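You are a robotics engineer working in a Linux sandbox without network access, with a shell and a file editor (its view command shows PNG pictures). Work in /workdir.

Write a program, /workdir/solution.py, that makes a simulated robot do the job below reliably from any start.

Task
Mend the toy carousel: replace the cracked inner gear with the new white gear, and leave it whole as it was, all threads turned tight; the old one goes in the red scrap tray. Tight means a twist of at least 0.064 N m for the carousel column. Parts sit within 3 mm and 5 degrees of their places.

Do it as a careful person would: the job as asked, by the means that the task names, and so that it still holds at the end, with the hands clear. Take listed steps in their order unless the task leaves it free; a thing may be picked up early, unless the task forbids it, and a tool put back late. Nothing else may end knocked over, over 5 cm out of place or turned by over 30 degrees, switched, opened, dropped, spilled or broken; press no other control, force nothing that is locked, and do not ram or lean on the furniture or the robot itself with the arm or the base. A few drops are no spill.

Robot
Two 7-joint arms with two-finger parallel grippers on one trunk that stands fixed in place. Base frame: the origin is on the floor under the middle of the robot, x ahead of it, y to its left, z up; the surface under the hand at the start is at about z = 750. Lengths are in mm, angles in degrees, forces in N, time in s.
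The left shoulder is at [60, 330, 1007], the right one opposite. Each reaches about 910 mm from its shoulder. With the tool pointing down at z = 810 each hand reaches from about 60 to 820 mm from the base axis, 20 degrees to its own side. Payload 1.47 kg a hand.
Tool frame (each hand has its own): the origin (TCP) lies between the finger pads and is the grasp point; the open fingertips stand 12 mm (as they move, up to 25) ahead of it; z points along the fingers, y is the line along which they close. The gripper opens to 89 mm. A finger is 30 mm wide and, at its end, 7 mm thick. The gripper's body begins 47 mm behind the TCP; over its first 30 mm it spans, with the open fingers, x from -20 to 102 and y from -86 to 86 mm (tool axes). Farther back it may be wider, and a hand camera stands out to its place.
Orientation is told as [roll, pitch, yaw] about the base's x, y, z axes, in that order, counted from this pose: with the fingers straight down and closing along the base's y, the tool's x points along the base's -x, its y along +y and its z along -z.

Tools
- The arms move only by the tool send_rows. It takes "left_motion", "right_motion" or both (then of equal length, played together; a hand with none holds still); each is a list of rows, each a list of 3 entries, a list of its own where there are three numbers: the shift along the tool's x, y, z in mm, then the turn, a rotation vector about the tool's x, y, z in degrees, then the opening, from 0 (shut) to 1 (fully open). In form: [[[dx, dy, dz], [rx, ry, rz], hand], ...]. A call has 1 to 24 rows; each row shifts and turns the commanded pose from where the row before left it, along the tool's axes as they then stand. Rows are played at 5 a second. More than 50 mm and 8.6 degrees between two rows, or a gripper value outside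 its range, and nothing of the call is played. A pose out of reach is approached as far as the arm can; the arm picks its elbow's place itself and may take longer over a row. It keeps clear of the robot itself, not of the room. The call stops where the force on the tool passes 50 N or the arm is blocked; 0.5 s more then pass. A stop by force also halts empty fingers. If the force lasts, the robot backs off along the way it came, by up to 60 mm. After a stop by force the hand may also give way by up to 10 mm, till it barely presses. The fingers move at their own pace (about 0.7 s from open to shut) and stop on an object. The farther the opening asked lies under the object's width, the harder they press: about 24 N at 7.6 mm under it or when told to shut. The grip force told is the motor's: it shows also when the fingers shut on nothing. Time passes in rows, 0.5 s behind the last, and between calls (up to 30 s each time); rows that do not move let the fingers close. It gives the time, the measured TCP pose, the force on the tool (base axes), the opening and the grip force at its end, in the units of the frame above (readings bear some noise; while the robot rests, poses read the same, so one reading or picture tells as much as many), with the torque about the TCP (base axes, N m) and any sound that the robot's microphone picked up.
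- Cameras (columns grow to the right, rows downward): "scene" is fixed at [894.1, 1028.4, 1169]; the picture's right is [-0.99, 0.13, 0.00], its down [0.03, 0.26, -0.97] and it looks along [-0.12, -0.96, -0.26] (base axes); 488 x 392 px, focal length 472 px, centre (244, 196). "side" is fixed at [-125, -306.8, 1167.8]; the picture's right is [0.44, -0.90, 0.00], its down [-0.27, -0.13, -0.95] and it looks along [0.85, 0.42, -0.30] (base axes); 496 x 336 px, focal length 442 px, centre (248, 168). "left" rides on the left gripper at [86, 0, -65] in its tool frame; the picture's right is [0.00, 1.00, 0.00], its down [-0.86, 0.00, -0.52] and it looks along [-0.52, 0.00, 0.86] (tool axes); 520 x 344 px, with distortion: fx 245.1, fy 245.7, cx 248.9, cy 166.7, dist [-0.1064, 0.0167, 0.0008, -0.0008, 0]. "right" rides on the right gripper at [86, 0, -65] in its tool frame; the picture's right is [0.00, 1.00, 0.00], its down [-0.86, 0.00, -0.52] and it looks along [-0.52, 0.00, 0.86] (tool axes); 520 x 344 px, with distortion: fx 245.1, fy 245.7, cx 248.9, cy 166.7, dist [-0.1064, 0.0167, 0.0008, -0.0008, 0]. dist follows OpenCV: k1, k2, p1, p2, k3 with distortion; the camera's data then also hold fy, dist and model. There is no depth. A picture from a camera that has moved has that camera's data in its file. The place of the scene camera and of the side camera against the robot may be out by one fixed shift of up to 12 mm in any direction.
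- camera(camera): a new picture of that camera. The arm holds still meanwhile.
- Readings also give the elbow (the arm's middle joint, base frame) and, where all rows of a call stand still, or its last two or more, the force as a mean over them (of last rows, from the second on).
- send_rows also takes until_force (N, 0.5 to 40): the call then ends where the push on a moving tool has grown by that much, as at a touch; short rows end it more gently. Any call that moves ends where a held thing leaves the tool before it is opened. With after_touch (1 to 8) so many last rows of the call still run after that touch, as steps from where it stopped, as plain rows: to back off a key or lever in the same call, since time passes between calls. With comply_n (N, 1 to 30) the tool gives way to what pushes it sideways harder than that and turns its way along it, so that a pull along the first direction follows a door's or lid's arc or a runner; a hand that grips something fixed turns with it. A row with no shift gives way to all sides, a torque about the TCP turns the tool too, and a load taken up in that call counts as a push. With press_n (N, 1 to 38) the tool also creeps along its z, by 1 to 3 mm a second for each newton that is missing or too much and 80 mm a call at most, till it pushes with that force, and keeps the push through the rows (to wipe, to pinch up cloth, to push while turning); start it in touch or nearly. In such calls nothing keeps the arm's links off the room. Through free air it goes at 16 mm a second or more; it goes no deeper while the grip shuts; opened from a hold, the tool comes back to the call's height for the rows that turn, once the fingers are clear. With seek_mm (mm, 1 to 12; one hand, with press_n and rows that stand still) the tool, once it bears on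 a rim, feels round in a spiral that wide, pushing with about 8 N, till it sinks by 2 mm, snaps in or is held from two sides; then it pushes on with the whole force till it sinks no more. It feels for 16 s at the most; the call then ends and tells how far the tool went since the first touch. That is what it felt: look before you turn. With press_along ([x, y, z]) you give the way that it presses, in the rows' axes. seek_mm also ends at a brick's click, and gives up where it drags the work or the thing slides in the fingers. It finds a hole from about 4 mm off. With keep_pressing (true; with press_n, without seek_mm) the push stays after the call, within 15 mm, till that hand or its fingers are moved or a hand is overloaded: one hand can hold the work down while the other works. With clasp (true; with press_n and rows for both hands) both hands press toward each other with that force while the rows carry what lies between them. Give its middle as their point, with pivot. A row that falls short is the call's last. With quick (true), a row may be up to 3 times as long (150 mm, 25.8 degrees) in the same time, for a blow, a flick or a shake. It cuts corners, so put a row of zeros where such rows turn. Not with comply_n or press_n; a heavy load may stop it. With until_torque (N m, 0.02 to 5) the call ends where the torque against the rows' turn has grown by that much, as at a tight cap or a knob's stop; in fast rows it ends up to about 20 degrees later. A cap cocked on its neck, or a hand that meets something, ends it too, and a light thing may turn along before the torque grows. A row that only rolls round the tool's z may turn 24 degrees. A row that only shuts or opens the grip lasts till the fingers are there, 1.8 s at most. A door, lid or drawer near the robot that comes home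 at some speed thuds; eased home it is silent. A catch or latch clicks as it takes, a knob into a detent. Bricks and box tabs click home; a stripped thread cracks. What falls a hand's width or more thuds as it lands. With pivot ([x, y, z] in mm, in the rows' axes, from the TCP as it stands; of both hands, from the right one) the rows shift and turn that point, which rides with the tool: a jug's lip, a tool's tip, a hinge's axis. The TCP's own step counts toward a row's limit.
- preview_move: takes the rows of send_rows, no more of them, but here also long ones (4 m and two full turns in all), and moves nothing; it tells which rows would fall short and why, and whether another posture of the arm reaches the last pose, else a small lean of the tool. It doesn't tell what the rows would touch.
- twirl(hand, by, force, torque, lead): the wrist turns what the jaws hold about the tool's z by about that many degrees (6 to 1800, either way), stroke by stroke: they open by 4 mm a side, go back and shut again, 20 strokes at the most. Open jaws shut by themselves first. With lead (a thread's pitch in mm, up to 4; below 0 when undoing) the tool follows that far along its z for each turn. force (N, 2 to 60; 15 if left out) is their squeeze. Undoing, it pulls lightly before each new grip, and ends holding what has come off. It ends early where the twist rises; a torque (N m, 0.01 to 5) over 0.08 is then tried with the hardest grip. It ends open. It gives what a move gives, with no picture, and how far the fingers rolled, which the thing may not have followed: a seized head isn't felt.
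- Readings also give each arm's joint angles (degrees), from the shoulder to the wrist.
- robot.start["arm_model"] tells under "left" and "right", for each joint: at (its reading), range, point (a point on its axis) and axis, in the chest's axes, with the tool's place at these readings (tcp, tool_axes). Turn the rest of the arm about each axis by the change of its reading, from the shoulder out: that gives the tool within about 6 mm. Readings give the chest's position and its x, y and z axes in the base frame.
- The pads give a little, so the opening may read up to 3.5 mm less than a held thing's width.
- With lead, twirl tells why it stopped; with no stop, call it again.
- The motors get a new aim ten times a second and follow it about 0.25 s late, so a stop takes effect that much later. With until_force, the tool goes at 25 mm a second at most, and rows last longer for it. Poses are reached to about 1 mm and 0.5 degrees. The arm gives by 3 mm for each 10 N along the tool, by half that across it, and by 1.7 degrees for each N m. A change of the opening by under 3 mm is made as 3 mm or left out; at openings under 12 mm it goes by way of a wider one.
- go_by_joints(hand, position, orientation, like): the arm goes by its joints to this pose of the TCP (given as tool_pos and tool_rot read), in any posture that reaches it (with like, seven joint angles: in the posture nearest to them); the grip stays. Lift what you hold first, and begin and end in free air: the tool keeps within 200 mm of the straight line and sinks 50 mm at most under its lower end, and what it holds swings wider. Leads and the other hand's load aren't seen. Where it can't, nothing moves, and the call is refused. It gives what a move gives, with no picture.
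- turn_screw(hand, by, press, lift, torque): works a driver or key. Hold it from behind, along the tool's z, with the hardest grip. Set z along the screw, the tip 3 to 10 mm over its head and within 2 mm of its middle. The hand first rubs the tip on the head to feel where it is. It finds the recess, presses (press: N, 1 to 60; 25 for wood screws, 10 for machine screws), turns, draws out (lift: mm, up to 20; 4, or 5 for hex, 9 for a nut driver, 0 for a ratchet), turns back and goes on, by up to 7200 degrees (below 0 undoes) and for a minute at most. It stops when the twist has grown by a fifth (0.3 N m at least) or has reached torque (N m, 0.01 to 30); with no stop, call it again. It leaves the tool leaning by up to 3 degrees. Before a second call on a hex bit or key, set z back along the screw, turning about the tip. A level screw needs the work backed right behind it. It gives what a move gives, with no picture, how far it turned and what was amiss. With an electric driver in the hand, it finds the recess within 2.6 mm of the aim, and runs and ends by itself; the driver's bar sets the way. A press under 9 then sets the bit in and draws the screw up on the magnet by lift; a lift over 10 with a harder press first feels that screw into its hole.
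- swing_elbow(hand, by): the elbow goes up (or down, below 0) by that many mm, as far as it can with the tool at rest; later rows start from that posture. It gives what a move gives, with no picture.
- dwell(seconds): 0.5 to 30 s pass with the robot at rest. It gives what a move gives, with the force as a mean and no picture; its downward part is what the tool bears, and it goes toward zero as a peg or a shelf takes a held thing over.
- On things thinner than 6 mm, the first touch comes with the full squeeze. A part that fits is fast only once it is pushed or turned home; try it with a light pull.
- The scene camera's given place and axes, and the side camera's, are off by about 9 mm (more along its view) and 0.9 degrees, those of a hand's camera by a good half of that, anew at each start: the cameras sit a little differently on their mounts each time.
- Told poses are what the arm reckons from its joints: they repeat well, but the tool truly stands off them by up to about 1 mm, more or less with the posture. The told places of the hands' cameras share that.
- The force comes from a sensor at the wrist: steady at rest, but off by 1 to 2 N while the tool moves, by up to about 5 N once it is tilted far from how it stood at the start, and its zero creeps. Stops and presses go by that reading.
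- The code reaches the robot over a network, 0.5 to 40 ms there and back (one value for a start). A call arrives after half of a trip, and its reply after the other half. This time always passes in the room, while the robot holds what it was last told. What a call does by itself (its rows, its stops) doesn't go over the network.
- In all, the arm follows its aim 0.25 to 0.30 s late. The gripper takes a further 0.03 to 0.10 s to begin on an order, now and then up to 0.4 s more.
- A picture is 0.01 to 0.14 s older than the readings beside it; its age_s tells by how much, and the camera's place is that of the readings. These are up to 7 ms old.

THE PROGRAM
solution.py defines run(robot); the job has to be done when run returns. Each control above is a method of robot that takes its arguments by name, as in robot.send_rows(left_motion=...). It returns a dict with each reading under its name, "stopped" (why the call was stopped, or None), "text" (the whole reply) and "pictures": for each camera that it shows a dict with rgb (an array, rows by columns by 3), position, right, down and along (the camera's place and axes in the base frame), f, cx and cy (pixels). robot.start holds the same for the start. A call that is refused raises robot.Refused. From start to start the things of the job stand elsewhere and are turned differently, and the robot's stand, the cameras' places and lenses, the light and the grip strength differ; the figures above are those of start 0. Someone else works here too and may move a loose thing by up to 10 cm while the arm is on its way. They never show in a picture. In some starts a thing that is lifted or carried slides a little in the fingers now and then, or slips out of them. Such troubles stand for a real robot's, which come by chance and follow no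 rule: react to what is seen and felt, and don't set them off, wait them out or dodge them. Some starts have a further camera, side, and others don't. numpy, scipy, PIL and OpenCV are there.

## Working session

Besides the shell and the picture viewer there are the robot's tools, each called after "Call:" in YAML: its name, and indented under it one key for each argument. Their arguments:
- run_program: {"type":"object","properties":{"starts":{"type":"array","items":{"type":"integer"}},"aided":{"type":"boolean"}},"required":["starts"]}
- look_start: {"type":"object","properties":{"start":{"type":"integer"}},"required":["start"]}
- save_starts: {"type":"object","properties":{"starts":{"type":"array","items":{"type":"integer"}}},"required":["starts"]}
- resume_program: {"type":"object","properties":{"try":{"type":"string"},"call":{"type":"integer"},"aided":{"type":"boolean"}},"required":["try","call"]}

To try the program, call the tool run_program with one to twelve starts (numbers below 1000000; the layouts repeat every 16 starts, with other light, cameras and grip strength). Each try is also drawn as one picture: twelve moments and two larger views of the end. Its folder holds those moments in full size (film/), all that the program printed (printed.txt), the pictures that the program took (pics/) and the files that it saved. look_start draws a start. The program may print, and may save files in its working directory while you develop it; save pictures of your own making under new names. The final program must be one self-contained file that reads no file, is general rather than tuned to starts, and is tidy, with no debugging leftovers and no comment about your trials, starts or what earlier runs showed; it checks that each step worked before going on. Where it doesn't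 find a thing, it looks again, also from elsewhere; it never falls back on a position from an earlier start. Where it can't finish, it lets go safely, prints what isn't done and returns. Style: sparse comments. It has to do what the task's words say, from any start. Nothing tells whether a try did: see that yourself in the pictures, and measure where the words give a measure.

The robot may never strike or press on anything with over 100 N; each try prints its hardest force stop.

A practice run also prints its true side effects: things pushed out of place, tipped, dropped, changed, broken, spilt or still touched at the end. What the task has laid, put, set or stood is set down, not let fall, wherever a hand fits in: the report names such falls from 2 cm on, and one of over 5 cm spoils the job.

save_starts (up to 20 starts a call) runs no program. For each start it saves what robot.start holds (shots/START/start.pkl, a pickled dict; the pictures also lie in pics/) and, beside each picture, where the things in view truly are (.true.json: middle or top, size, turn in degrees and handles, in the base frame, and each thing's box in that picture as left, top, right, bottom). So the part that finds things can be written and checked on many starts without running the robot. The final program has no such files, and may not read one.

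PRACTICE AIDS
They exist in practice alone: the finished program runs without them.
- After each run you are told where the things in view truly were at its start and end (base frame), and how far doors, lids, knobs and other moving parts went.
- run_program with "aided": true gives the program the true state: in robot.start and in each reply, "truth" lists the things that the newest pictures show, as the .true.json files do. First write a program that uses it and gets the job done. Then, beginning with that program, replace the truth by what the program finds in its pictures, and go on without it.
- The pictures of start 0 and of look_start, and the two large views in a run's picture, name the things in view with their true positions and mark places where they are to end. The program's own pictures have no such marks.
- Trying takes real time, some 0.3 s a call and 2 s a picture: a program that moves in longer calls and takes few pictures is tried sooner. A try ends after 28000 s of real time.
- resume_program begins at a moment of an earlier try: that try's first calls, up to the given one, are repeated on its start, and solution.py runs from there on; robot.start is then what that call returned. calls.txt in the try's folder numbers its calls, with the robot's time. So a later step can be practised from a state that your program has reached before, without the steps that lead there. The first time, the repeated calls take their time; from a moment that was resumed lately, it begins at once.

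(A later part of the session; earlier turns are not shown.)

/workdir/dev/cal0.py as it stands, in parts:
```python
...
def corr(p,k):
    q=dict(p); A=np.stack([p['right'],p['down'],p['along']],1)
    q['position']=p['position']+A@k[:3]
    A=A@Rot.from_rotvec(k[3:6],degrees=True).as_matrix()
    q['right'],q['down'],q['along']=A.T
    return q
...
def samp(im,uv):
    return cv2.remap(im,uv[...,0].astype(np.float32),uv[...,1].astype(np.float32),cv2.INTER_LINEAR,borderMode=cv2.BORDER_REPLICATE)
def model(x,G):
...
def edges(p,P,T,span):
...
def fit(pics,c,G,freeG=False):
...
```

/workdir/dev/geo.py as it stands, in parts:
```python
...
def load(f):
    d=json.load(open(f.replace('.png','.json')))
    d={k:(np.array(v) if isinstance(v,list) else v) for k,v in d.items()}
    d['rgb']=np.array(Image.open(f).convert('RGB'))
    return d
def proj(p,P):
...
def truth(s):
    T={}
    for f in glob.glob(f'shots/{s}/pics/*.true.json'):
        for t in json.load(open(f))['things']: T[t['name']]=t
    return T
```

Call:
run_program:
  starts: [1,6,9,11,10]
  aided: true

```text
start 1: the program ran to its end; ended at 46 s after 34 calls; force stops 0; side effects: none; picture: runs/015_start1/film.png
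truly, at the start (base frame, mm): carousel base middle [479.0, 370.0, 804.0], turned -72.0 degrees; white gear middle [476.0, 582.0, 766.0], turned -85.0 degrees; carousel cover middle [479.0, 370.0, 799.0], turned -72.0 degrees; horse platform middle [479.0, 370.0, 855.0], turned -72.0 degrees; striped canopy middle [479.0, 370.0, 941.0], turned -72.0 degrees; carousel column middle [479.0, 370.0, 888.0], turned -72.0 degrees; scrap tray top [532.0, 147.0, 754.0], turned -79.0 degrees; red scrap tray middle [532.0, 147.0, 759.0], turned -79.0 degrees; blue spares dish middle [476.0, 582.0, 759.0], turned -85.0 degrees
truly, at the end (base frame, mm): carousel base middle [479.0, 370.0, 804.0], turned -72.0 degrees; white gear middle [476.0, 582.0, 766.0], turned -85.0 degrees; carousel cover middle [479.0, 370.0, 799.0], turned -72.0 degrees; horse platform middle [479.0, 370.0, 855.0], turned -72.0 degrees; striped canopy middle [479.0, 370.0, 941.0], turned -72.0 degrees; carousel column middle [479.0, 370.0, 888.0], turned -72.0 degrees; scrap tray top [532.0, 147.0, 754.0], turned -79.0 degrees; blue spares dish middle [476.0, 582.0, 759.0], turned -85.0 degrees
truly, parts that move: drive stick turns from 0 (shut) to 25 (open) degrees: -0 at the start, -0 to -0 on the way, -0 at the end; light button slides from 0 (shut) to 3 (open) mm: -0 at the start, -0 to -0 on the way, -0 at the end
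60.0
39.9
20.1
0.0

start 6: the program ran to its end; ended at 46 s after 35 calls; force stops 0; side effects: none; picture: runs/015_start6/film.png
truly, at the start (base frame, mm): carousel base middle [631.0, -63.0, 804.0], turned -92.0 degrees; white gear middle [821.0, 85.0, 766.0], turned -148.0 degrees; carousel cover middle [631.0, -63.0, 799.0], turned -92.0 degrees; horse platform middle [631.0, -63.0, 855.0], turned -92.0 degrees; striped canopy middle [631.0, -63.0, 941.0], turned -92.0 degrees; carousel column middle [631.0, -63.0, 888.0], turned -92.0 degrees; scrap tray top [568.0, -263.0, 754.0], turned -139.0 degrees; red scrap tray middle [568.0, -263.0, 759.0], turned -139.0 degrees
truly, at the end (base frame, mm): carousel base middle [631.0, -63.0, 804.0], turned -92.0 degrees; white gear middle [821.0, 85.0, 766.0], turned -148.0 degrees; carousel cover middle [631.0, -63.0, 799.0], turned -92.0 degrees; horse platform middle [631.0, -63.0, 855.0], turned -92.0 degrees; striped canopy middle [631.0, -63.0, 941.0], turned -92.0 degrees; carousel column middle [631.0, -63.0, 888.0], turned -92.0 degrees; scrap tray top [568.0, -263.0, 754.0], turned -139.0 degrees; red scrap tray middle [568.0, -263.0, 759.0], turned -139.0 degrees; drive stick middle [854.0, -364.0, 787.0], turned to -0.0 degrees (shut 0.0, open 25.0); plush flower middle [808.0, -241.0, 768.0]; radio car middle [773.0, -485.0, 777.0], turned 27.0 degrees; striped plush pig middle [872.0, -307.0, 776.0]; rear wheels middle [727.0, -509.0, 765.0], turned to 0.0 degrees (shut 0.0, open 360.0); front wheels middle [819.0, -461.0, 765.0], turned to 0.0 degrees (shut 0.0, open 360.0)
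truly, parts that move: drive stick turns from 0 (shut) to 25 (open) degrees: -0 at the start, -0 to -0 on the way, -0 at the end; rear wheels turns from 0 (shut) to 360 (open) degrees: 0 at the start, 0 to 0 on the way, 0 at the end; front wheels turns from 0 (shut) to 360 (open) degrees: 0 at the start, 0 to 0 on the way, 0 at the end
60.0
40.0
20.0
0.0

start 9: the program ran to its end; ended at 49 s after 35 calls; force stops 0; side effects: none; picture: runs/015_start9/film.png
truly, at the start (base frame, mm): carousel base middle [649.0, 51.0, 804.0], turned -128.0 degrees; white gear middle [797.0, 170.0, 766.0], turned -107.0 degrees; carousel cover middle [649.0, 51.0, 799.0], turned -128.0 degrees; horse platform middle [649.0, 51.0, 855.0], turned -128.0 degrees; striped canopy middle [649.0, 51.0, 941.0], turned -128.0 degrees; carousel column middle [649.0, 51.0, 888.0], turned -128.0 degrees; scrap tray top [426.0, -102.0, 754.0], turned -166.0 degrees; red scrap tray middle [426.0, -102.0, 759.0], turned -166.0 degrees
truly, at the end (base frame, mm): carousel base middle [649.0, 51.0, 804.0], turned -128.0 degrees; white gear middle [797.0, 170.0, 766.0], turned -107.0 degrees; carousel cover middle [649.0, 51.0, 799.0], turned -128.0 degrees; horse platform middle [649.0, 51.0, 855.0], turned -128.0 degrees; striped canopy middle [649.0, 51.0, 941.0], turned -128.0 degrees; carousel column middle [649.0, 51.0, 888.0], turned -128.0 degrees; scrap tray top [426.0, -102.0, 754.0], turned -166.0 degrees; blue spares dish middle [797.0, 170.0, 759.0], turned -107.0 degrees
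truly, parts that move: drive stick turns from 0 (shut) to 25 (open) degrees: -0 at the start, -0 to -0 on the way, -0 at the end
60.0
40.0
20.0
0.0

start 11: the program ran to its end; ended at 49 s after 35 calls; force stops 0; side effects: none; picture: runs/015_start11/film.png
truly, at the start (base frame, mm): carousel base middle [574.0, 15.0, 804.0], turned 179.0 degrees; white gear middle [833.0, 119.0, 766.0], turned -132.0 degrees; carousel cover middle [574.0, 15.0, 799.0], turned 179.0 degrees; horse platform middle [574.0, 15.0, 855.0], turned 179.0 degrees; striped canopy middle [574.0, 15.0, 941.0], turned 179.0 degrees; carousel column middle [574.0, 15.0, 888.0], turned 179.0 degrees; scrap tray top [473.0, -240.0, 754.0], turned -131.0 degrees; red scrap tray middle [473.0, -240.0, 759.0], turned -131.0 degrees; plush flower middle [773.0, -205.0, 768.0]
truly, at the end (base frame, mm): carousel base middle [574.0, 15.0, 804.0], turned 179.0 degrees; white gear middle [833.0, 119.0, 766.0], turned -132.0 degrees; carousel cover middle [574.0, 15.0, 799.0], turned 179.0 degrees; horse platform middle [574.0, 15.0, 855.0], turned 179.0 degrees; striped canopy middle [574.0, 15.0, 941.0], turned 179.0 degrees; carousel column middle [574.0, 15.0, 888.0], turned 179.0 degrees; scrap tray top [473.0, -240.0, 754.0], turned -131.0 degrees
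60.0
40.0
20.0
0.0

start 10: the program ran to its end; ended at 48 s after 35 calls; force stops 0; side effects: none; picture: runs/015_start10/film.png
truly, at the start (base frame, mm): carousel base middle [674.0, -14.0, 804.0], turned -121.0 degrees; white gear middle [862.0, 73.0, 766.0], turned -125.0 degrees; carousel cover middle [674.0, -14.0, 799.0], turned -121.0 degrees; horse platform middle [674.0, -14.0, 855.0], turned -121.0 degrees; striped canopy middle [674.0, -14.0, 941.0], turned -121.0 degrees; carousel column middle [674.0, -14.0, 888.0], turned -121.0 degrees; scrap tray top [595.0, -237.0, 754.0], turned -145.0 degrees; red scrap tray middle [595.0, -237.0, 759.0], turned -145.0 degrees
truly, at the end (base frame, mm): carousel base middle [674.0, -14.0, 804.0], turned -121.0 degrees; white gear middle [862.0, 73.0, 766.0], turned -125.0 degrees; carousel cover middle [674.0, -14.0, 799.0], turned -121.0 degrees; horse platform middle [674.0, -14.0, 855.0], turned -121.0 degrees; striped canopy middle [674.0, -14.0, 941.0], turned -121.0 degrees; carousel column middle [674.0, -14.0, 888.0], turned -121.0 degrees; scrap tray top [595.0, -237.0, 754.0], turned -145.0 degrees; red scrap tray middle [595.0, -237.0, 759.0], turned -145.0 degrees; plush flower middle [808.0, -241.0, 768.0]; drive stick middle [854.0, -364.0, 787.0], turned to -0.0 degrees (shut 0.0, open 25.0); striped plush pig middle [872.0, -307.0, 776.0]; radio car middle [773.0, -485.0, 777.0], turned 27.0 degrees; rear wheels middle [727.0, -509.0, 765.0], turned to 0.0 degrees (shut 0.0, open 360.0); front wheels middle [819.0, -461.0, 765.0], turned to 0.0 degrees (shut 0.0, open 360.0)
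truly, parts that move: drive stick turns from 0 (shut) to 25 (open) degrees: -0 at the start, -0 to -0 on the way, -0 at the end; rear wheels turns from 0 (shut) to 360 (open) degrees: 0 at the start, 0 to 0 on the way, 0 at the end; front wheels turns from 0 (shut) to 360 (open) degrees: 0 at the start, 0 to 0 on the way, 0 at the end
60.1
40.0
20.0
0.0
```

```bash
cd /workdir; cat > dev/cal3.py <<'EOF'
from cal0 import *
np.set_printoptions(precision=2,suppress=True,linewidth=160)
def full(fs,c,freez=False):
    G=np.array([80,918.5,.42])
    v,e,obs=fit([load(f) for f in fs],c,G)
    sg=[]
    for p,q,n,ok,y in obs:
        g=p['rgb'].astype(np.float32).mean(2); a=samp(g,(q+2.5*n)[None])[0]; d=samp(g,(q-2.5*n)[None])[0]
        sg.append((a-d)/(a+d))
    def res(v):
        out=[v[:3]/6*.3,v[3:6]/.7*.3,v[10:11]*(.01 if freez else 100)]
        for (p,q,n,ok,y),sn in zip(obs,sg):
            ph=v[8]+np.round((y[2]-obs[0][4][2])/60)*60
            P=model([v[6],v[7],ph],G)[0]+[0,0,v[10]]
            out.append((((proj(corr(p,v[:6]),P)-q)*n).sum(1)-v[9]*sn)[ok])
        return np.concatenate(out)
    r=least_squares(res,np.r_[v,0,0],loss='cauchy',f_scale=.4)
    return r.x,np.median(np.abs(r.fun))*1.48
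if __name__=='__main__':
  for s in (1,6,9,11,10):
    fs=[f for f in sorted(glob.glob(f'runs/015_start{s}/pics/*.png')) if '/000_' not in f]
    c=truth(s)['carousel base']['centre'][:2]
    for sel,fz in (([0,1,2,3],0),([0,1,2,3],1),([0,1,2,3,5],0),([0,1,2,3,5],1),([0,2,3,5],0),([0,1,2,3,4,5,6],1)):
        w,e=full([fs[i] for i in sel],c,fz)
        print(s,w[:6],w[6:8]-c,w[9:],round(e,2),sel)
EOF
python dev/cal3.py
```

```text
1 [ 2.12  2.46  1.05 -0.1   0.31 -0.43] [-0.21  0.82] [ 0.53 -0.  ] 0.14 [0, 1, 2, 3]
1 [ 2.11  1.96  1.44 -0.19  0.32 -0.43] [-0.18  0.82] [ 0.55 -0.5 ] 0.11 [0, 1, 2, 3]
1 [ 1.86  2.28  1.05 -0.16  0.4  -0.48] [-0.21  0.81] [ 0.57 -0.  ] 0.14 [0, 1, 2, 3, 5]
1 [ 1.86  1.8   1.46 -0.24  0.4  -0.48] [-0.18  0.81] [ 0.58 -0.52] 0.12 [0, 1, 2, 3, 5]
1 [ 1.9   2.28  1.   -0.17  0.4  -0.58] [-0.18  0.82] [ 0.58 -0.  ] 0.12 [0, 2, 3, 5]
1 [ 2.07  1.98  1.43 -0.21  0.33 -0.53] [-0.17  0.81] [ 0.56 -0.32] 0.14 [0, 1, 2, 3, 4, 5, 6]
6 [ 3.02 -1.42 -6.89  0.3  -0.06 -0.71] [-0.98  1.99] [ 0.3 -0. ] 0.28 [0, 1, 2, 3]
6 [ 3.22 -2.85 -5.66  0.1  -0.12 -0.71] [-0.9   2.04] [ 0.34 -1.65] 0.22 [0, 1, 2, 3]
6 [ 3.7  -1.54 -6.9   0.26 -0.28 -0.63] [-0.97  1.99] [ 0.34 -0.  ] 0.26 [0, 1, 2, 3, 5]
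6 [ 3.74 -3.16 -5.58  0.01 -0.28 -0.7 ] [-0.89  2.04] [ 0.37 -1.7 ] 0.2 [0, 1, 2, 3, 5]
6 [ 3.71 -1.42 -7.05  0.27 -0.29 -0.35] [-0.9   2.02] [ 0.37 -0.  ] 0.22 [0, 2, 3, 5]
6 [ 4.14 -2.77 -5.78  0.05 -0.41 -0.12] [-0.93  2.12] [ 0.37 -1.26] 0.26 [0, 1, 2, 3, 4, 5, 6]
9 [-0.33  4.81 -3.04  0.32  0.27 -0.02] [-0.46  0.81] [ 0.65 -0.  ] 0.35 [0, 1, 2, 3]
9 [-0.33  3.17 -1.76  0.05  0.27 -0.01] [-0.36  0.78] [ 0.66 -1.66] 0.25 [0, 1, 2, 3]
9 [-0.49  4.83 -3.07  0.32  0.32 -0.02] [-0.46  0.82] [ 0.67 -0.  ] 0.26 [0, 1, 2, 3, 5]
9 [-0.45  3.21 -1.79  0.06  0.31  0.01] [-0.36  0.79] [ 0.68 -1.65] 0.2 [0, 1, 2, 3, 5]
9 [-0.45  4.9  -3.17  0.33  0.33 -0.2 ] [-0.38  0.79] [ 0.69 -0.  ] 0.26 [0, 2, 3, 5]
9 [-0.74  3.25 -1.77  0.06  0.42 -0.44] [-0.38  0.7 ] [ 0.68 -1.5 ] 0.23 [0, 1, 2, 3, 4, 5, 6]
11 [-1.34 -1.83  1.74  0.01 -0.12 -0.69] [-0.96  1.42] [0.83 0.  ] 0.25 [0, 1, 2, 3]
11 [-1.34 -1.79  1.71  0.02 -0.12 -0.69] [-0.96  1.42] [0.83 0.03] 0.24 [0, 1, 2, 3]
11 [-0.2  -1.92  1.7  -0.02 -0.49 -0.5 ] [-0.94  1.44] [ 0.83 -0.  ] 0.28 [0, 1, 2, 3, 5]
11 [-0.2  -1.98  1.75 -0.02 -0.49 -0.5 ] [-0.94  1.43] [ 0.83 -0.06] 0.27 [0, 1, 2, 3, 5]
11 [-0.46 -1.99  1.7  -0.03 -0.43 -0.05] [-0.96  1.4 ] [0.81 0.  ] 0.21 [0, 2, 3, 5]
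11 [ 0.03 -1.58  1.56  0.05 -0.57 -0.01] [-0.9   1.48] [0.82 0.28] 0.27 [0, 1, 2, 3, 4, 5, 6]
10 [  1.74  -2.3  -15.     0.41  -0.2   -0.37] [ 0.36 -0.52] [1.22 0.  ] 0.16 [0, 1, 2, 3]
10 [  1.74  -2.06 -15.17   0.45  -0.2   -0.37] [ 0.34 -0.54] [1.2  0.26] 0.15 [0, 1, 2, 3]
10 [  1.65  -2.38 -15.02   0.39  -0.17  -0.36] [ 0.36 -0.52] [1.23 0.  ] 0.16 [0, 1, 2, 3, 5]
10 [  1.64  -2.14 -15.18   0.43  -0.17  -0.36] [ 0.34 -0.53] [1.22 0.25] 0.15 [0, 1, 2, 3, 5]
10 [  1.61  -2.39 -15.03   0.39  -0.15  -0.45] [ 0.33 -0.46] [1.22 0.  ] 0.15 [0, 2, 3, 5]
10 [  1.9   -1.91 -15.15   0.45  -0.24  -0.38] [ 0.29 -0.56] [1.17 0.52] 0.19 [0, 1, 2, 3, 4, 5, 6]
```

```bash
cd /workdir; cat > dev/cal4.py <<'EOF'
from cal3 import *
G=np.array([80,918.5,.42])
for s in (1,6,9,11,10):
    fs=[f for f in sorted(glob.glob(f'runs/015_start{s}/pics/*.png')) if '/000_' not in f][:7]
    c=truth(s)['carousel base']['centre'][:2]
    w,e=full(fs[:4],c,1); print(s,w,e)
    for f in fs:
        p=corr(load(f),w[:6])
        def mod(y):
            P=model([0,0,w[8]+y[3]],G)[0]-[0,0,930]
            return Rot.from_rotvec([y[4],y[5],0],degrees=True).apply(P)+[w[6]+y[0],w[7]+y[1],930+w[10]+y[2]]
        y=np.zeros(7)
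        for sp in (3,2):
            q,n,ok=edges(p,mod(y),model([0,0,w[8]],G)[1],sp)
            g=p['rgb'].astype(np.float32).mean(2); a=samp(g,(q+2.5*n)[None])[0]; d=samp(g,(q-2.5*n)[None])[0]; sn=(a-d)/(a+d)
            r=least_squares(lambda y:(((proj(p,mod(y))-q)*n).sum(1)-y[6]*sn)[ok],y,loss='cauchy',f_scale=.4); y=r.x
        print('   ',y,round(np.median(np.abs(r.fun))*1.48,2),p['age_s'])
EOF
python dev/cal4.py
```

```text
1 [  2.11   1.96   1.44  -0.19   0.32  -0.43 478.82 370.82 -42.47   0.55  -0.5 ] 0.11071872098680821
    [ 0.05  0.11 -0.17 -0.01 -0.05 -0.    0.58] 0.12 0.054
    [ 0.01 -0.    0.02  0.03 -0.03  0.03  0.57] 0.09 0.023
    [-0.04  0.14  0.18 -0.01 -0.05  0.    0.55] 0.08 0.049
    [-0.03 -0.02  0.   -0.01 -0.06 -0.01  0.53] 0.09 0.041
    [ 0.79  0.36 -0.2  -0.   -0.08  0.    0.55] 0.09 0.03
    [ 0.15  0.35 -0.11  0.02  0.09  0.13  0.72] 0.1 0.026
    [-0.19  0.11  0.35  0.03 -0.09  0.04  0.59] 0.12 0.054
6 [  3.22  -2.85  -5.66   0.1   -0.12  -0.71 630.1  -60.96  -1.71   0.34  -1.65] 0.21689684423322284
    [-0.13 -0.02  0.2  -0.01 -0.16 -0.05  0.38] 0.09 0.025
    [-0.04  0.04 -0.19  0.02 -0.26  0.01  0.35] 0.09 0.029
    [-0.02 -0.06  0.21  0.   -0.08  0.12  0.34] 0.08 0.032
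    [ 0.09  0.07 -0.22 -0.02  0.01  0.05  0.34] 0.09 0.036
    [ 2.98  1.76  1.93  0.03 -0.28 -0.24  0.34] 0.09 0.04
    [ 0.46 -0.34 -0.25 -0.02 -0.29 -0.06  0.46] 0.09 0.035
    [-2.48 -0.5  -2.01 -0.03 -0.41  0.1   0.69] 0.11 0.022
9 [ -0.33   3.17  -1.76   0.05   0.27  -0.01 648.64  51.78 -38.15   0.66  -1.66] 0.2523063859538439
    [ 0.1  -0.25  0.22 -0.02  0.03  0.14  0.67] 0.13 0.044
    [-0.01 -0.05 -0.19 -0.    0.25  0.12  0.69] 0.09 0.028
    [ 0.11  0.06 -0.24  0.04  0.02 -0.01  0.74] 0.13 0.033
    [-0.2   0.02  0.05 -0.01 -0.    0.15  0.67] 0.1 0.048
    [ 2.55 -0.65  0.02 -0.    0.22 -0.03  0.74] 0.1 0.048
    [ 0.04  0.09 -0.41 -0.02  0.29 -0.02  0.76] 0.09 0.047
    [-1.94  0.55 -0.67  0.04  0.22  0.05  0.8 ] 0.14 0.037
11 [ -1.34  -1.79   1.71   0.02  -0.12  -0.69 573.04  16.42 -29.8    0.83   0.03] 0.24492641445816804
    [-0.12  0.04 -0.12 -0.01 -0.21  0.12  0.81] 0.13 0.031
    [ 0.06  0.08  0.02  0.04 -0.29  0.26  0.96] 0.17 0.043
    [ 0.1  -0.1   0.2   0.02 -0.02  0.2   0.79] 0.09 0.032
    [ 0.12  0.15 -0.05 -0.03  0.01 -0.02  0.78] 0.12 0.031
    [-2.8   2.18 -3.04 -0.07 -0.3   0.4   0.81] 0.09 0.028
    [-0.6  -1.13 -0.53 -0.02 -0.28  0.36  0.92] 0.1 0.048
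    [ 2.81 -2.52  2.25 -0.08 -0.39  0.22  1.17] 0.13 0.042
10 [  1.74  -2.06 -15.17   0.45  -0.2   -0.37 674.34 -14.54 -30.84   1.2    0.26] 0.15364845196969396
    [-0.07 -0.05  0.09 -0.03 -0.08 -0.07  1.28] 0.16 0.032
    [ 0.02  0.    0.11  0.04 -0.03  0.03  1.24] 0.13 0.044
    [ 0.06 -0.09 -0.1  -0.01  0.03 -0.06  1.18] 0.14 0.049
    [ 0.    0.03 -0.03 -0.01  0.04 -0.05  1.16] 0.12 0.019
    [ 0.48 -0.29  0.29 -0.    0.02  0.07  1.26] 0.14 0.031
    [ 0.12  0.19 -0.69  0.05 -0.03 -0.03  1.31] 0.13 0.037
    [ 0.16  1.05 -1.09  0.02 -0.08  0.06  1.29] 0.1 0.028
```

```bash
cd /workdir; cat > dev/vote.py <<'EOF'
from cal0 import *
from scipy.ndimage import maximum_filter
from scipy.optimize import minimize
K=np.array([2.07,1.98,1.43,-0.21,0.33,-0.53])
def L(n): 
    p=corr(load(f'dev/s1/{n}_left.png'),K)
    f=np.log(cv2.GaussianBlur(p['rgb'].astype(np.float32),(0,0),.6)+12)
    p['gx']=cv2.Sobel(f,-1,1,0)/8; p['gy']=cv2.Sobel(f,-1,0,1)/8
    return p
a=np.radians(np.arange(0,360,5.)); E=np.stack([np.cos(a),np.sin(a),0*a],1); Tn=np.stack([-np.sin(a),np.cos(a),0*a],1)
def vote(ps,c,r,z):
    r=np.atleast_1d(r); tot=0
    for p in ps:
        P=r[:,None,None]*E+[c[0],c[1],z]
        u=proj(p,P); t=proj(p,P+.1*Tn)-u; t/=np.linalg.norm(t,axis=-1,keepdims=True)+1e-9
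        g=samp(p['gx'],u)*t[...,1:2]-samp(p['gy'],u)*t[...,0:1]
        tot=tot+np.minimum(np.linalg.norm(g,axis=-1),.3).mean(1)
    return tot/len(ps)
sets={'platform':(['006_068','006_070','006_073','007_081'],(479,370),(76,831),(815,865),80),
'cover':(['007_101','007_103','007_106','008_113'],(479,370),(70,804),(770,830),80),
'wheel':(['008_132','008_134','008_136','009_143'],(479,370),(70,778),(765,830),80),
'column':(['004_029','004_032','004_034','004_037'],(479,370),(76,831),(835,935),30),
'gear':(['009_161','009_163','009_166','011_167','011_169'],(496,338),(7,795),(765,800),25)}
if __name__=='__main__':
  out=[]
  for n,(fs,c,(r0,z0),(za,zb),rm) in sets.items():
    ps=[L(f) for f in fs]
    best=max(((vote(ps,(c[0]+x,c[1]+y),r0+np.arange(-1,1.1,.5),z0+dz).max(),x,y,dz) for x in np.arange(-4,4.1,1) for y in np.arange(-4,4.1,1) for dz in(-3,-1.5,0,1.5,3)))
    v=minimize(lambda v:-vote(ps,v[:2],v[2],v[3])[0],[c[0]+best[1],c[1]+best[2],r0,z0+best[3]],method='Nelder-Mead',options=dict(initial_simplex=np.array([c[0]+best[1],c[1]+best[2],r0,z0+best[3]])+np.vstack([np.zeros(4),np.eye(4)*.7]))).x
    rs=np.arange(1,rm,.2); zs=np.arange(zb,za,-.4)
    M=np.array([vote(ps,v[:2],rs,z) for z in zs])
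    pk=np.argwhere((M==maximum_filter(M,(11,7)))); pk=sorted(pk,key=lambda i:-M[tuple(i)])[:12]
    print(n,np.round(v,1),[(round(float(rs[j]),1),round(float(zs[i]),1),int(M[i,j]*1000)) for i,j in pk])
EOF
time python dev/vote.py; cat > dev/crop.py <<'EOF'
import sys,numpy as np
from PIL import Image
# out scale cols  file:x0,y0,x1,y1 ...
out,sc,cols=sys.argv[1],float(sys.argv[2]),int(sys.argv[3]); ims=[]
for a in sys.argv[4:]:
    f,b=a.split(':'); im=Image.open(f).convert('RGB').crop(tuple(map(int,b.split(','))))
    im=Image.fromarray((255*(np.array(im)/255.)**.7).astype(np.uint8))
    ims.append(im.resize((int(im.width*sc),int(im.height*sc)),Image.BICUBIC))
w=max(i.width for i in ims);h=max(i.height for i in ims)
M=Image.new('RGB',(w*min(cols,len(ims)),h*((len(ims)+cols-1)//cols)))
for k,i in enumerate(ims): M.paste(i,((k%cols)*w,(k//cols)*h))
M.save(out)
EOF
python dev/crop.py dev/v.png 2.4 3 dev/s1/008_136_left.png:120,0,370,250 dev/s1/009_143_left.png:120,40,370,290 dev/s1/011_212_left.png:120,90,370,340 dev/s1/012_230_left.png:120,90,370,340 dev/s1/011_169_left.png:120,90,370,340 dev/s1/012_217_left.png:120,50,370,300
```

```text
platform [479.1 370.8  76.1 829. ] [(4.0, 846.2, 239), (2.0, 858.2, 223), (15.4, 845.0, 218), (3.2, 855.8, 216), (76.2, 829.0, 189), (1.4, 849.4, 181), (16.0, 829.8, 136), (1.8, 833.4, 133), (1.0, 862.2, 128), (4.4, 831.0, 99), (66.4, 856.6, 95), (56.0, 861.4, 93)]
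cover [479.2 371.1  69.6 806.5] [(11.8, 821.6, 267), (21.0, 820.4, 262), (69.6, 806.4, 205), (21.4, 808.4, 154), (1.0, 812.0, 150), (2.0, 813.2, 145), (4.2, 823.2, 134), (8.4, 808.8, 130), (9.8, 809.6, 125), (1.0, 777.6, 120), (2.0, 802.8, 116), (5.4, 800.0, 111)]
wheel [479.  370.8  69.7 777.9] [(60.4, 785.2, 262), (61.4, 768.4, 202), (10.8, 824.0, 199), (59.6, 771.2, 195), (69.6, 778.0, 191), (29.2, 788.4, 185), (4.0, 823.6, 179), (62.4, 782.0, 173), (64.0, 776.4, 156), (65.0, 782.4, 155), (11.0, 788.0, 134), (1.2, 815.2, 131)]
column [478.8 370.8  75.9 829.1] [(2.4, 930.6, 197), (16.6, 835.4, 177), (6.0, 916.6, 176), (15.0, 860.2, 169), (14.8, 916.2, 169), (14.4, 908.2, 165), (16.4, 842.6, 154), (6.6, 920.6, 154), (1.0, 901.8, 147), (10.4, 842.6, 143), (14.6, 846.2, 140), (13.4, 840.2, 138)]
gear [497.1 338.2   7.4 794.1] [(1.8, 794.8, 299), (19.8, 775.6, 243), (7.2, 775.6, 204), (7.4, 794.0, 174), (5.0, 786.4, 160), (4.2, 783.2, 156), (4.6, 799.6, 141), (2.4, 780.8, 133), (2.2, 778.4, 133), (10.0, 786.0, 131), (12.4, 789.6, 127), (17.4, 799.2, 104)]
real	0m21.269s
user	0m21.149s
sys	0m0.166s
```

View /workdir/dev/v.png

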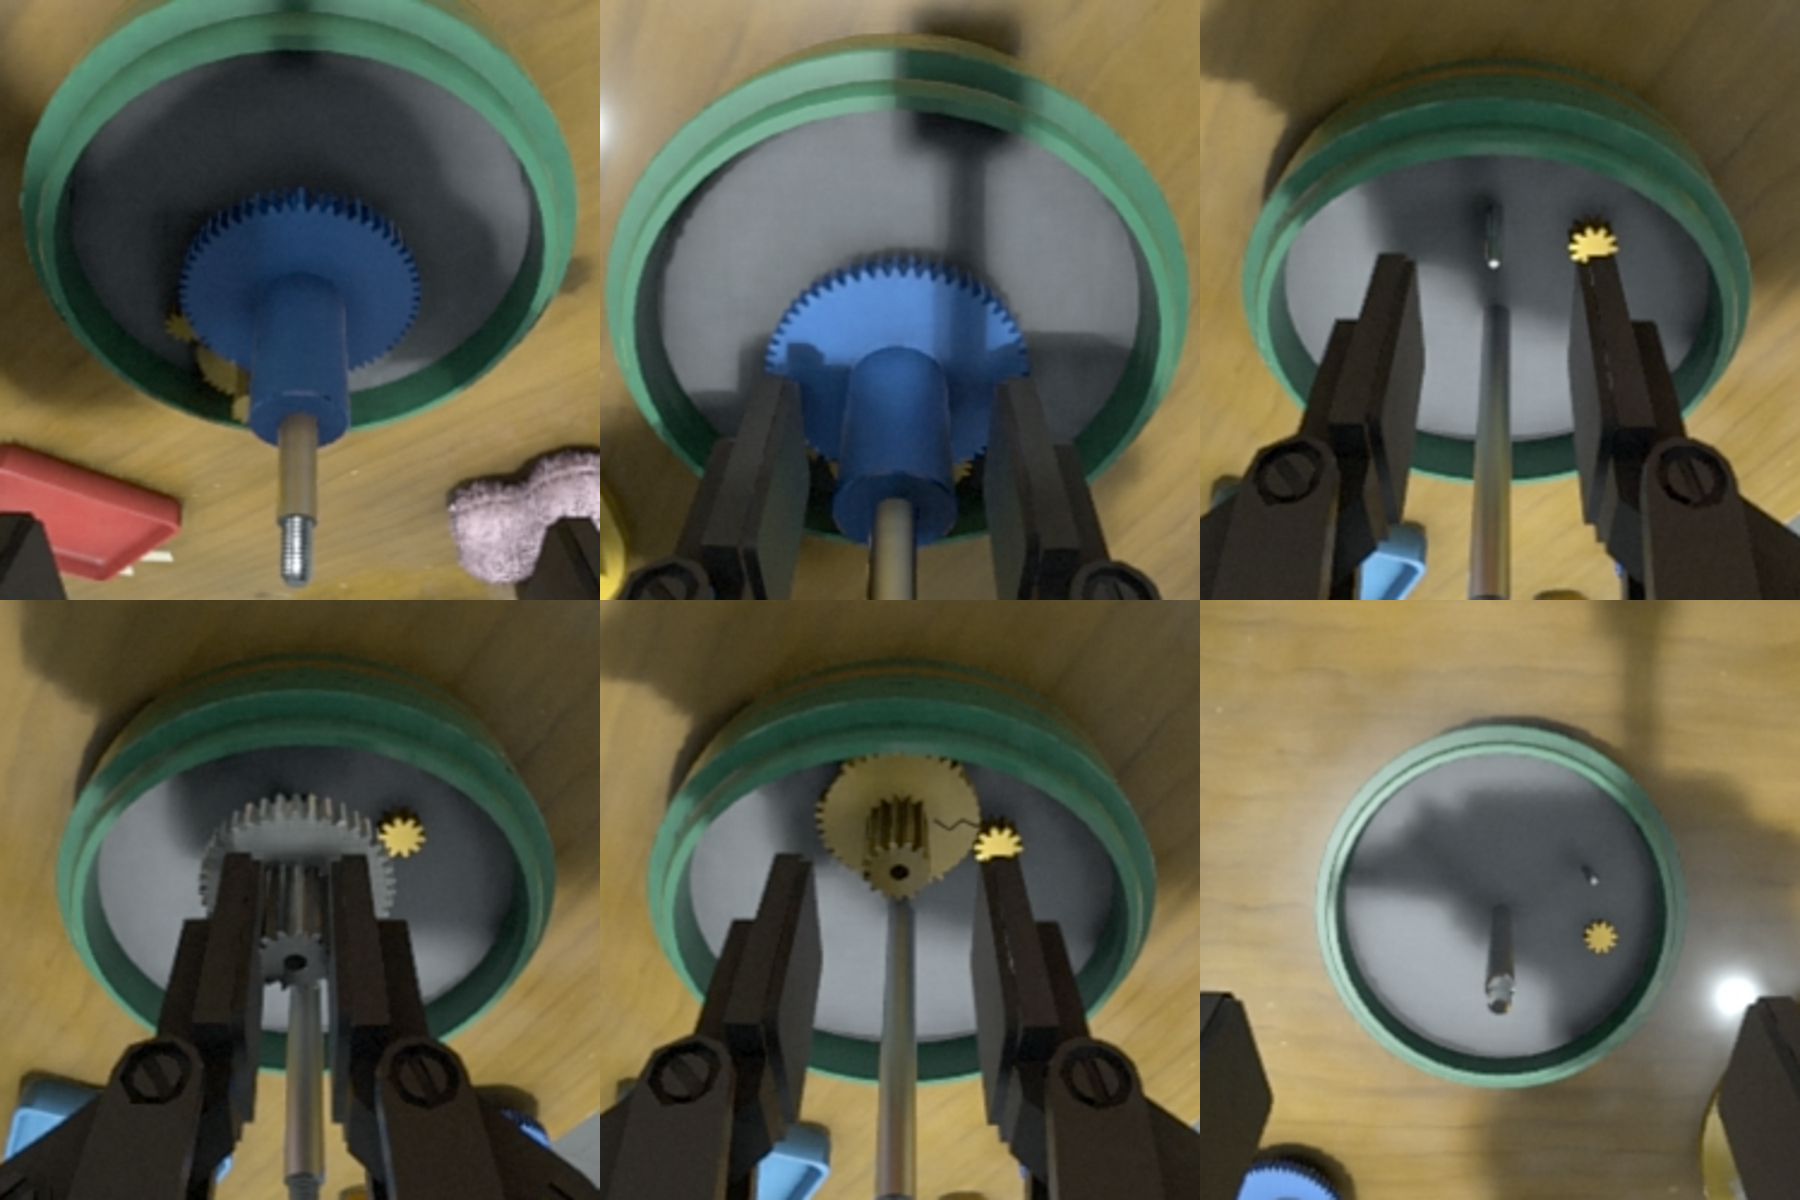

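```bash
cd /workdir; cat > dev/col.py <<'EOF'
from vote import *
from cal3 import full
def uvl(px):
    f=px.reshape(-1,3).astype(float)+4
    return np.stack([np.log(f[:,0]/f[:,1]),np.log(f[:,2]/f[:,1]),f[:,1]],1)
def ring(p,c,r,z): 
    u=proj(p,r*E+[c[0],c[1],z]); ok=(u[:,0]>0)&(u[:,0]<519)&(u[:,1]>0)&(u[:,1]<200)
    return uvl(samp(p['rgb'],u[None])[0][ok])
def st(n,X):
    X=np.vstack(X); print(f'{n:10}',*[np.round(np.percentile(X[:,i],[5,25,50,75,95]),2) for i in range(3)])
c=(479,370.8)
st('platform',[ring(L(f),c,r,829) for f in ['006_068','006_070','007_081','004_029','004_034','004_037'] for r in(35,42,71)])
st('hub',[ring(L(f),c,10,845.5) for f in ['006_068','006_070']])
st('cover',[ring(L(f),c,r,806.5) for f in ['007_101','007_103','008_113'] for r in(35,50,65)])
st('collar',[ring(L(f),c,16,821) for f in ['007_101','007_103']])
st('baserim',[ring(L(f),c,r,z) for f in ['008_132','008_134','009_143','011_167','011_212'] for r,z in((62.5,785),(67,778))])
st('floor',[ring(L(f),c,50,770) for f in ['008_132','008_134','009_143','011_210']])
st('wheel',[ring(L(f),c,22,788) for f in ['008_132','008_134','009_143']])
st('tan',[ring(L(f),(497,338.2),14,776) for f in ['009_161','009_163','011_167','011_169']])
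st('teal',[uvl(samp(L(f)['rgb'],proj(L(f),np.array([[c[0]-14,c[1]+y,z] for y in(-6,0,6) for z in range(866,904,2)]))[None])) for f in ['004_029','004_034','004_037']])
st('wood',[ring(L(f),c,100,750) for f in ['008_132','008_134','009_143','011_167','011_212']])
for s,d in [(s,'014') for s in (0,2,3,4,5,7,8,10,12,13,14,15)]+[(s,'015') for s in (1,6,9,11,10)]:
    fs=[f for f in sorted(glob.glob(f'runs/{d}_start{s}/pics/*.png')) if '/000_' not in f][:7]
    T=truth(s); c=T['carousel base']['centre']; p=load(fs[5])
    X=np.vstack([uvl(samp(p['rgb'],proj(p,r*E+[c[0],c[1],918+(80-r)*.42])[None])) for r in(50,70)])
    W=X[(X[:,0]<.2)&(X[:,2]<245)]; R=X[X[:,0]>.5]
    A=uvl(p['rgb'][:200]); A=A[(A[:,0]>.15)&(A[:,0]<.55)&(A[:,1]<-.4)]
    m=lambda X:np.round(np.median(X,0),2) if len(X) else None
    print(s,'white',m(W),'red',m(R),'wood',m(A),'dish',m(ring(p,T['white gear']['centre'],33,754)),'tray',m(ring(p,T['scrap tray']['top'],25,754)))
EOF
python dev/col.py 2>&1 | grep -v Warn
```

```text
platform   [-0.02  0.12  0.14  0.15  0.2 ] [-1.12 -1.02 -0.91 -0.71 -0.07] [ 57.  83. 106. 200. 239.]
hub        [0.15 0.17 0.18 0.2  0.21] [-1.17 -1.12 -1.06 -0.94 -0.88] [ 41.    46.    50.    72.25 150.85]
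cover      [-0.78 -0.71 -0.66 -0.5  -0.27] [-0.32 -0.29 -0.27 -0.23 -0.11] [ 44.  51. 117. 139. 186.]
collar     [-0.01  0.15  0.17  0.18  0.2 ] [-1.12 -1.01 -0.92 -0.88 -0.08] [ 40.    43.75 105.5  160.5  219.7 ]
baserim    [-0.83 -0.61 -0.5  -0.41 -0.21] [-0.34 -0.3  -0.27 -0.21 -0.11] [ 41.   59.  114.  139.  178.8]
floor      [-0.13 -0.08 -0.07 -0.06  0.13] [-0.68  0.03  0.03  0.04  0.05] [ 26.4  59.  104.  117.  127. ]
wheel      [-0.69 -0.55 -0.5  -0.44 -0.34] [0.4  0.47 0.51 0.54 0.6 ] [ 39.9   99.   116.5  136.25 143.  ]
tan        [0.11 0.13 0.14 0.15 0.16] [-0.89 -0.77 -0.71 -0.67 -0.52] [ 50.  64.  77. 114. 166.]
teal       [-0.62 -0.31 -0.18 -0.15 -0.08] [-0.29 -0.19 -0.14 -0.08  0.05] [ 62.  73. 101. 119. 139.]
wood       [0.05 0.17 0.2  0.21 0.23] [-0.82 -0.71 -0.62 -0.49 -0.12] [ 44.   54.  106.  118.  196.8]
0 white [  0.08  -0.11 207.5 ] red [ 1.23 -0.14 60.  ] wood [ 0.31 -0.69 93.  ] dish [ -0.38   0.26 148.  ] tray [ 0.95 -0.12 42.5 ]
2 white [  0.06  -0.14 140.  ] red [ 1.18 -0.2  66.  ] wood [  0.29  -0.75 106.  ] dish [ -0.36   0.2  167.5 ] tray [ 0.92 -0.16 59.5 ]
3 white [  0.05  -0.11 214.  ] red [ 1.19 -0.17 52.  ] wood [ 0.29 -0.74 84.  ] dish [ -0.37   0.25 127.  ] tray None
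4 white [  0.05  -0.09 193.  ] red [ 1.07 -0.14 88.  ] wood [  0.27  -0.64 133.  ] dish [ -0.37   0.25 190.5 ] tray None
5 white [  0.    -0.04 140.5 ] red [ 1.15 -0.08 61.  ] wood [  0.24  -0.67 105.  ] dish [ -0.46   0.32 154.  ] tray [ 0.83 -0.05 87.  ]
7 white [  0.02  -0.02 174.  ] red [ 1.19 -0.04 50.  ] wood [ 0.27 -0.67 83.  ] dish [ -0.43   0.33 129.  ] tray [ 0.82 -0.03 75.  ]
8 white [ -0.04  -0.04 204.  ] red [ 1.09 -0.05 67.  ] wood [ 0.19 -0.66 99.  ] dish [ -0.56   0.35 141.  ] tray [ 0.83 -0.04 75.  ]
10 white [  0.11  -0.17 190.5 ] red [ 1.09 -0.12 76.  ] wood [  0.28  -0.68 109.  ] dish [ -0.38   0.27 160.5 ] tray [ 0.91 -0.1  85.  ]
12 white [  0.05  -0.09 101.  ] red [ 1.14 -0.16 61.  ] wood [ 0.3  -0.68 93.  ] dish [ -0.29   0.22 153.5 ] tray None
13 white [  0.01   0.   228.  ] red [ 1.18 -0.01 58.  ] wood [ 0.25 -0.63 78.  ] dish [ -0.46   0.35 139.5 ] tray [ 0.89 -0.02 66.  ]
14 white [  0.    -0.05 218.  ] red [ 1.15 -0.11 55.  ] wood [ 0.24 -0.68 88.  ] dish [ -0.49   0.3  121.  ] tray [ 0.77 -0.07 75.5 ]
15 white [ -0.02  -0.05 113.  ] red [ 1.17 -0.13 59.  ] wood [ 0.25 -0.71 87.  ] dish [ -0.45   0.28 152.  ] tray [ 0.85 -0.08 73.5 ]
1 white [ -0.04  -0.04 135.  ] red [ 1.11 -0.09 66.  ] wood [ 0.21 -0.68 95.  ] dish [ -0.42   0.28 165.  ] tray [ 0.77 -0.05 73.5 ]
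6 white [  0.02  -0.1  238.  ] red [ 1.16 -0.16 65.  ] wood [  0.25  -0.67 100.  ] dish [ -0.41   0.24 160.  ] tray None
9 white [  0.01  -0.06 213.5 ] red [ 1.13 -0.15 67.  ] wood [  0.26  -0.7  103.  ] dish [ -0.35   0.23 166.  ] tray None
11 white [  0.02  -0.05 168.  ] red [ 1.11 -0.1  73.  ] wood [  0.25  -0.66 105.  ] dish [ -0.43   0.3  157.  ] tray [ 0.87 -0.07 85.  ]
10 white [  0.02  -0.03 210.  ] red [ 1.16 -0.12 61.5 ] wood [ 0.28 -0.66 83.  ] dish [ -0.37   0.27 131.  ] tray None
```

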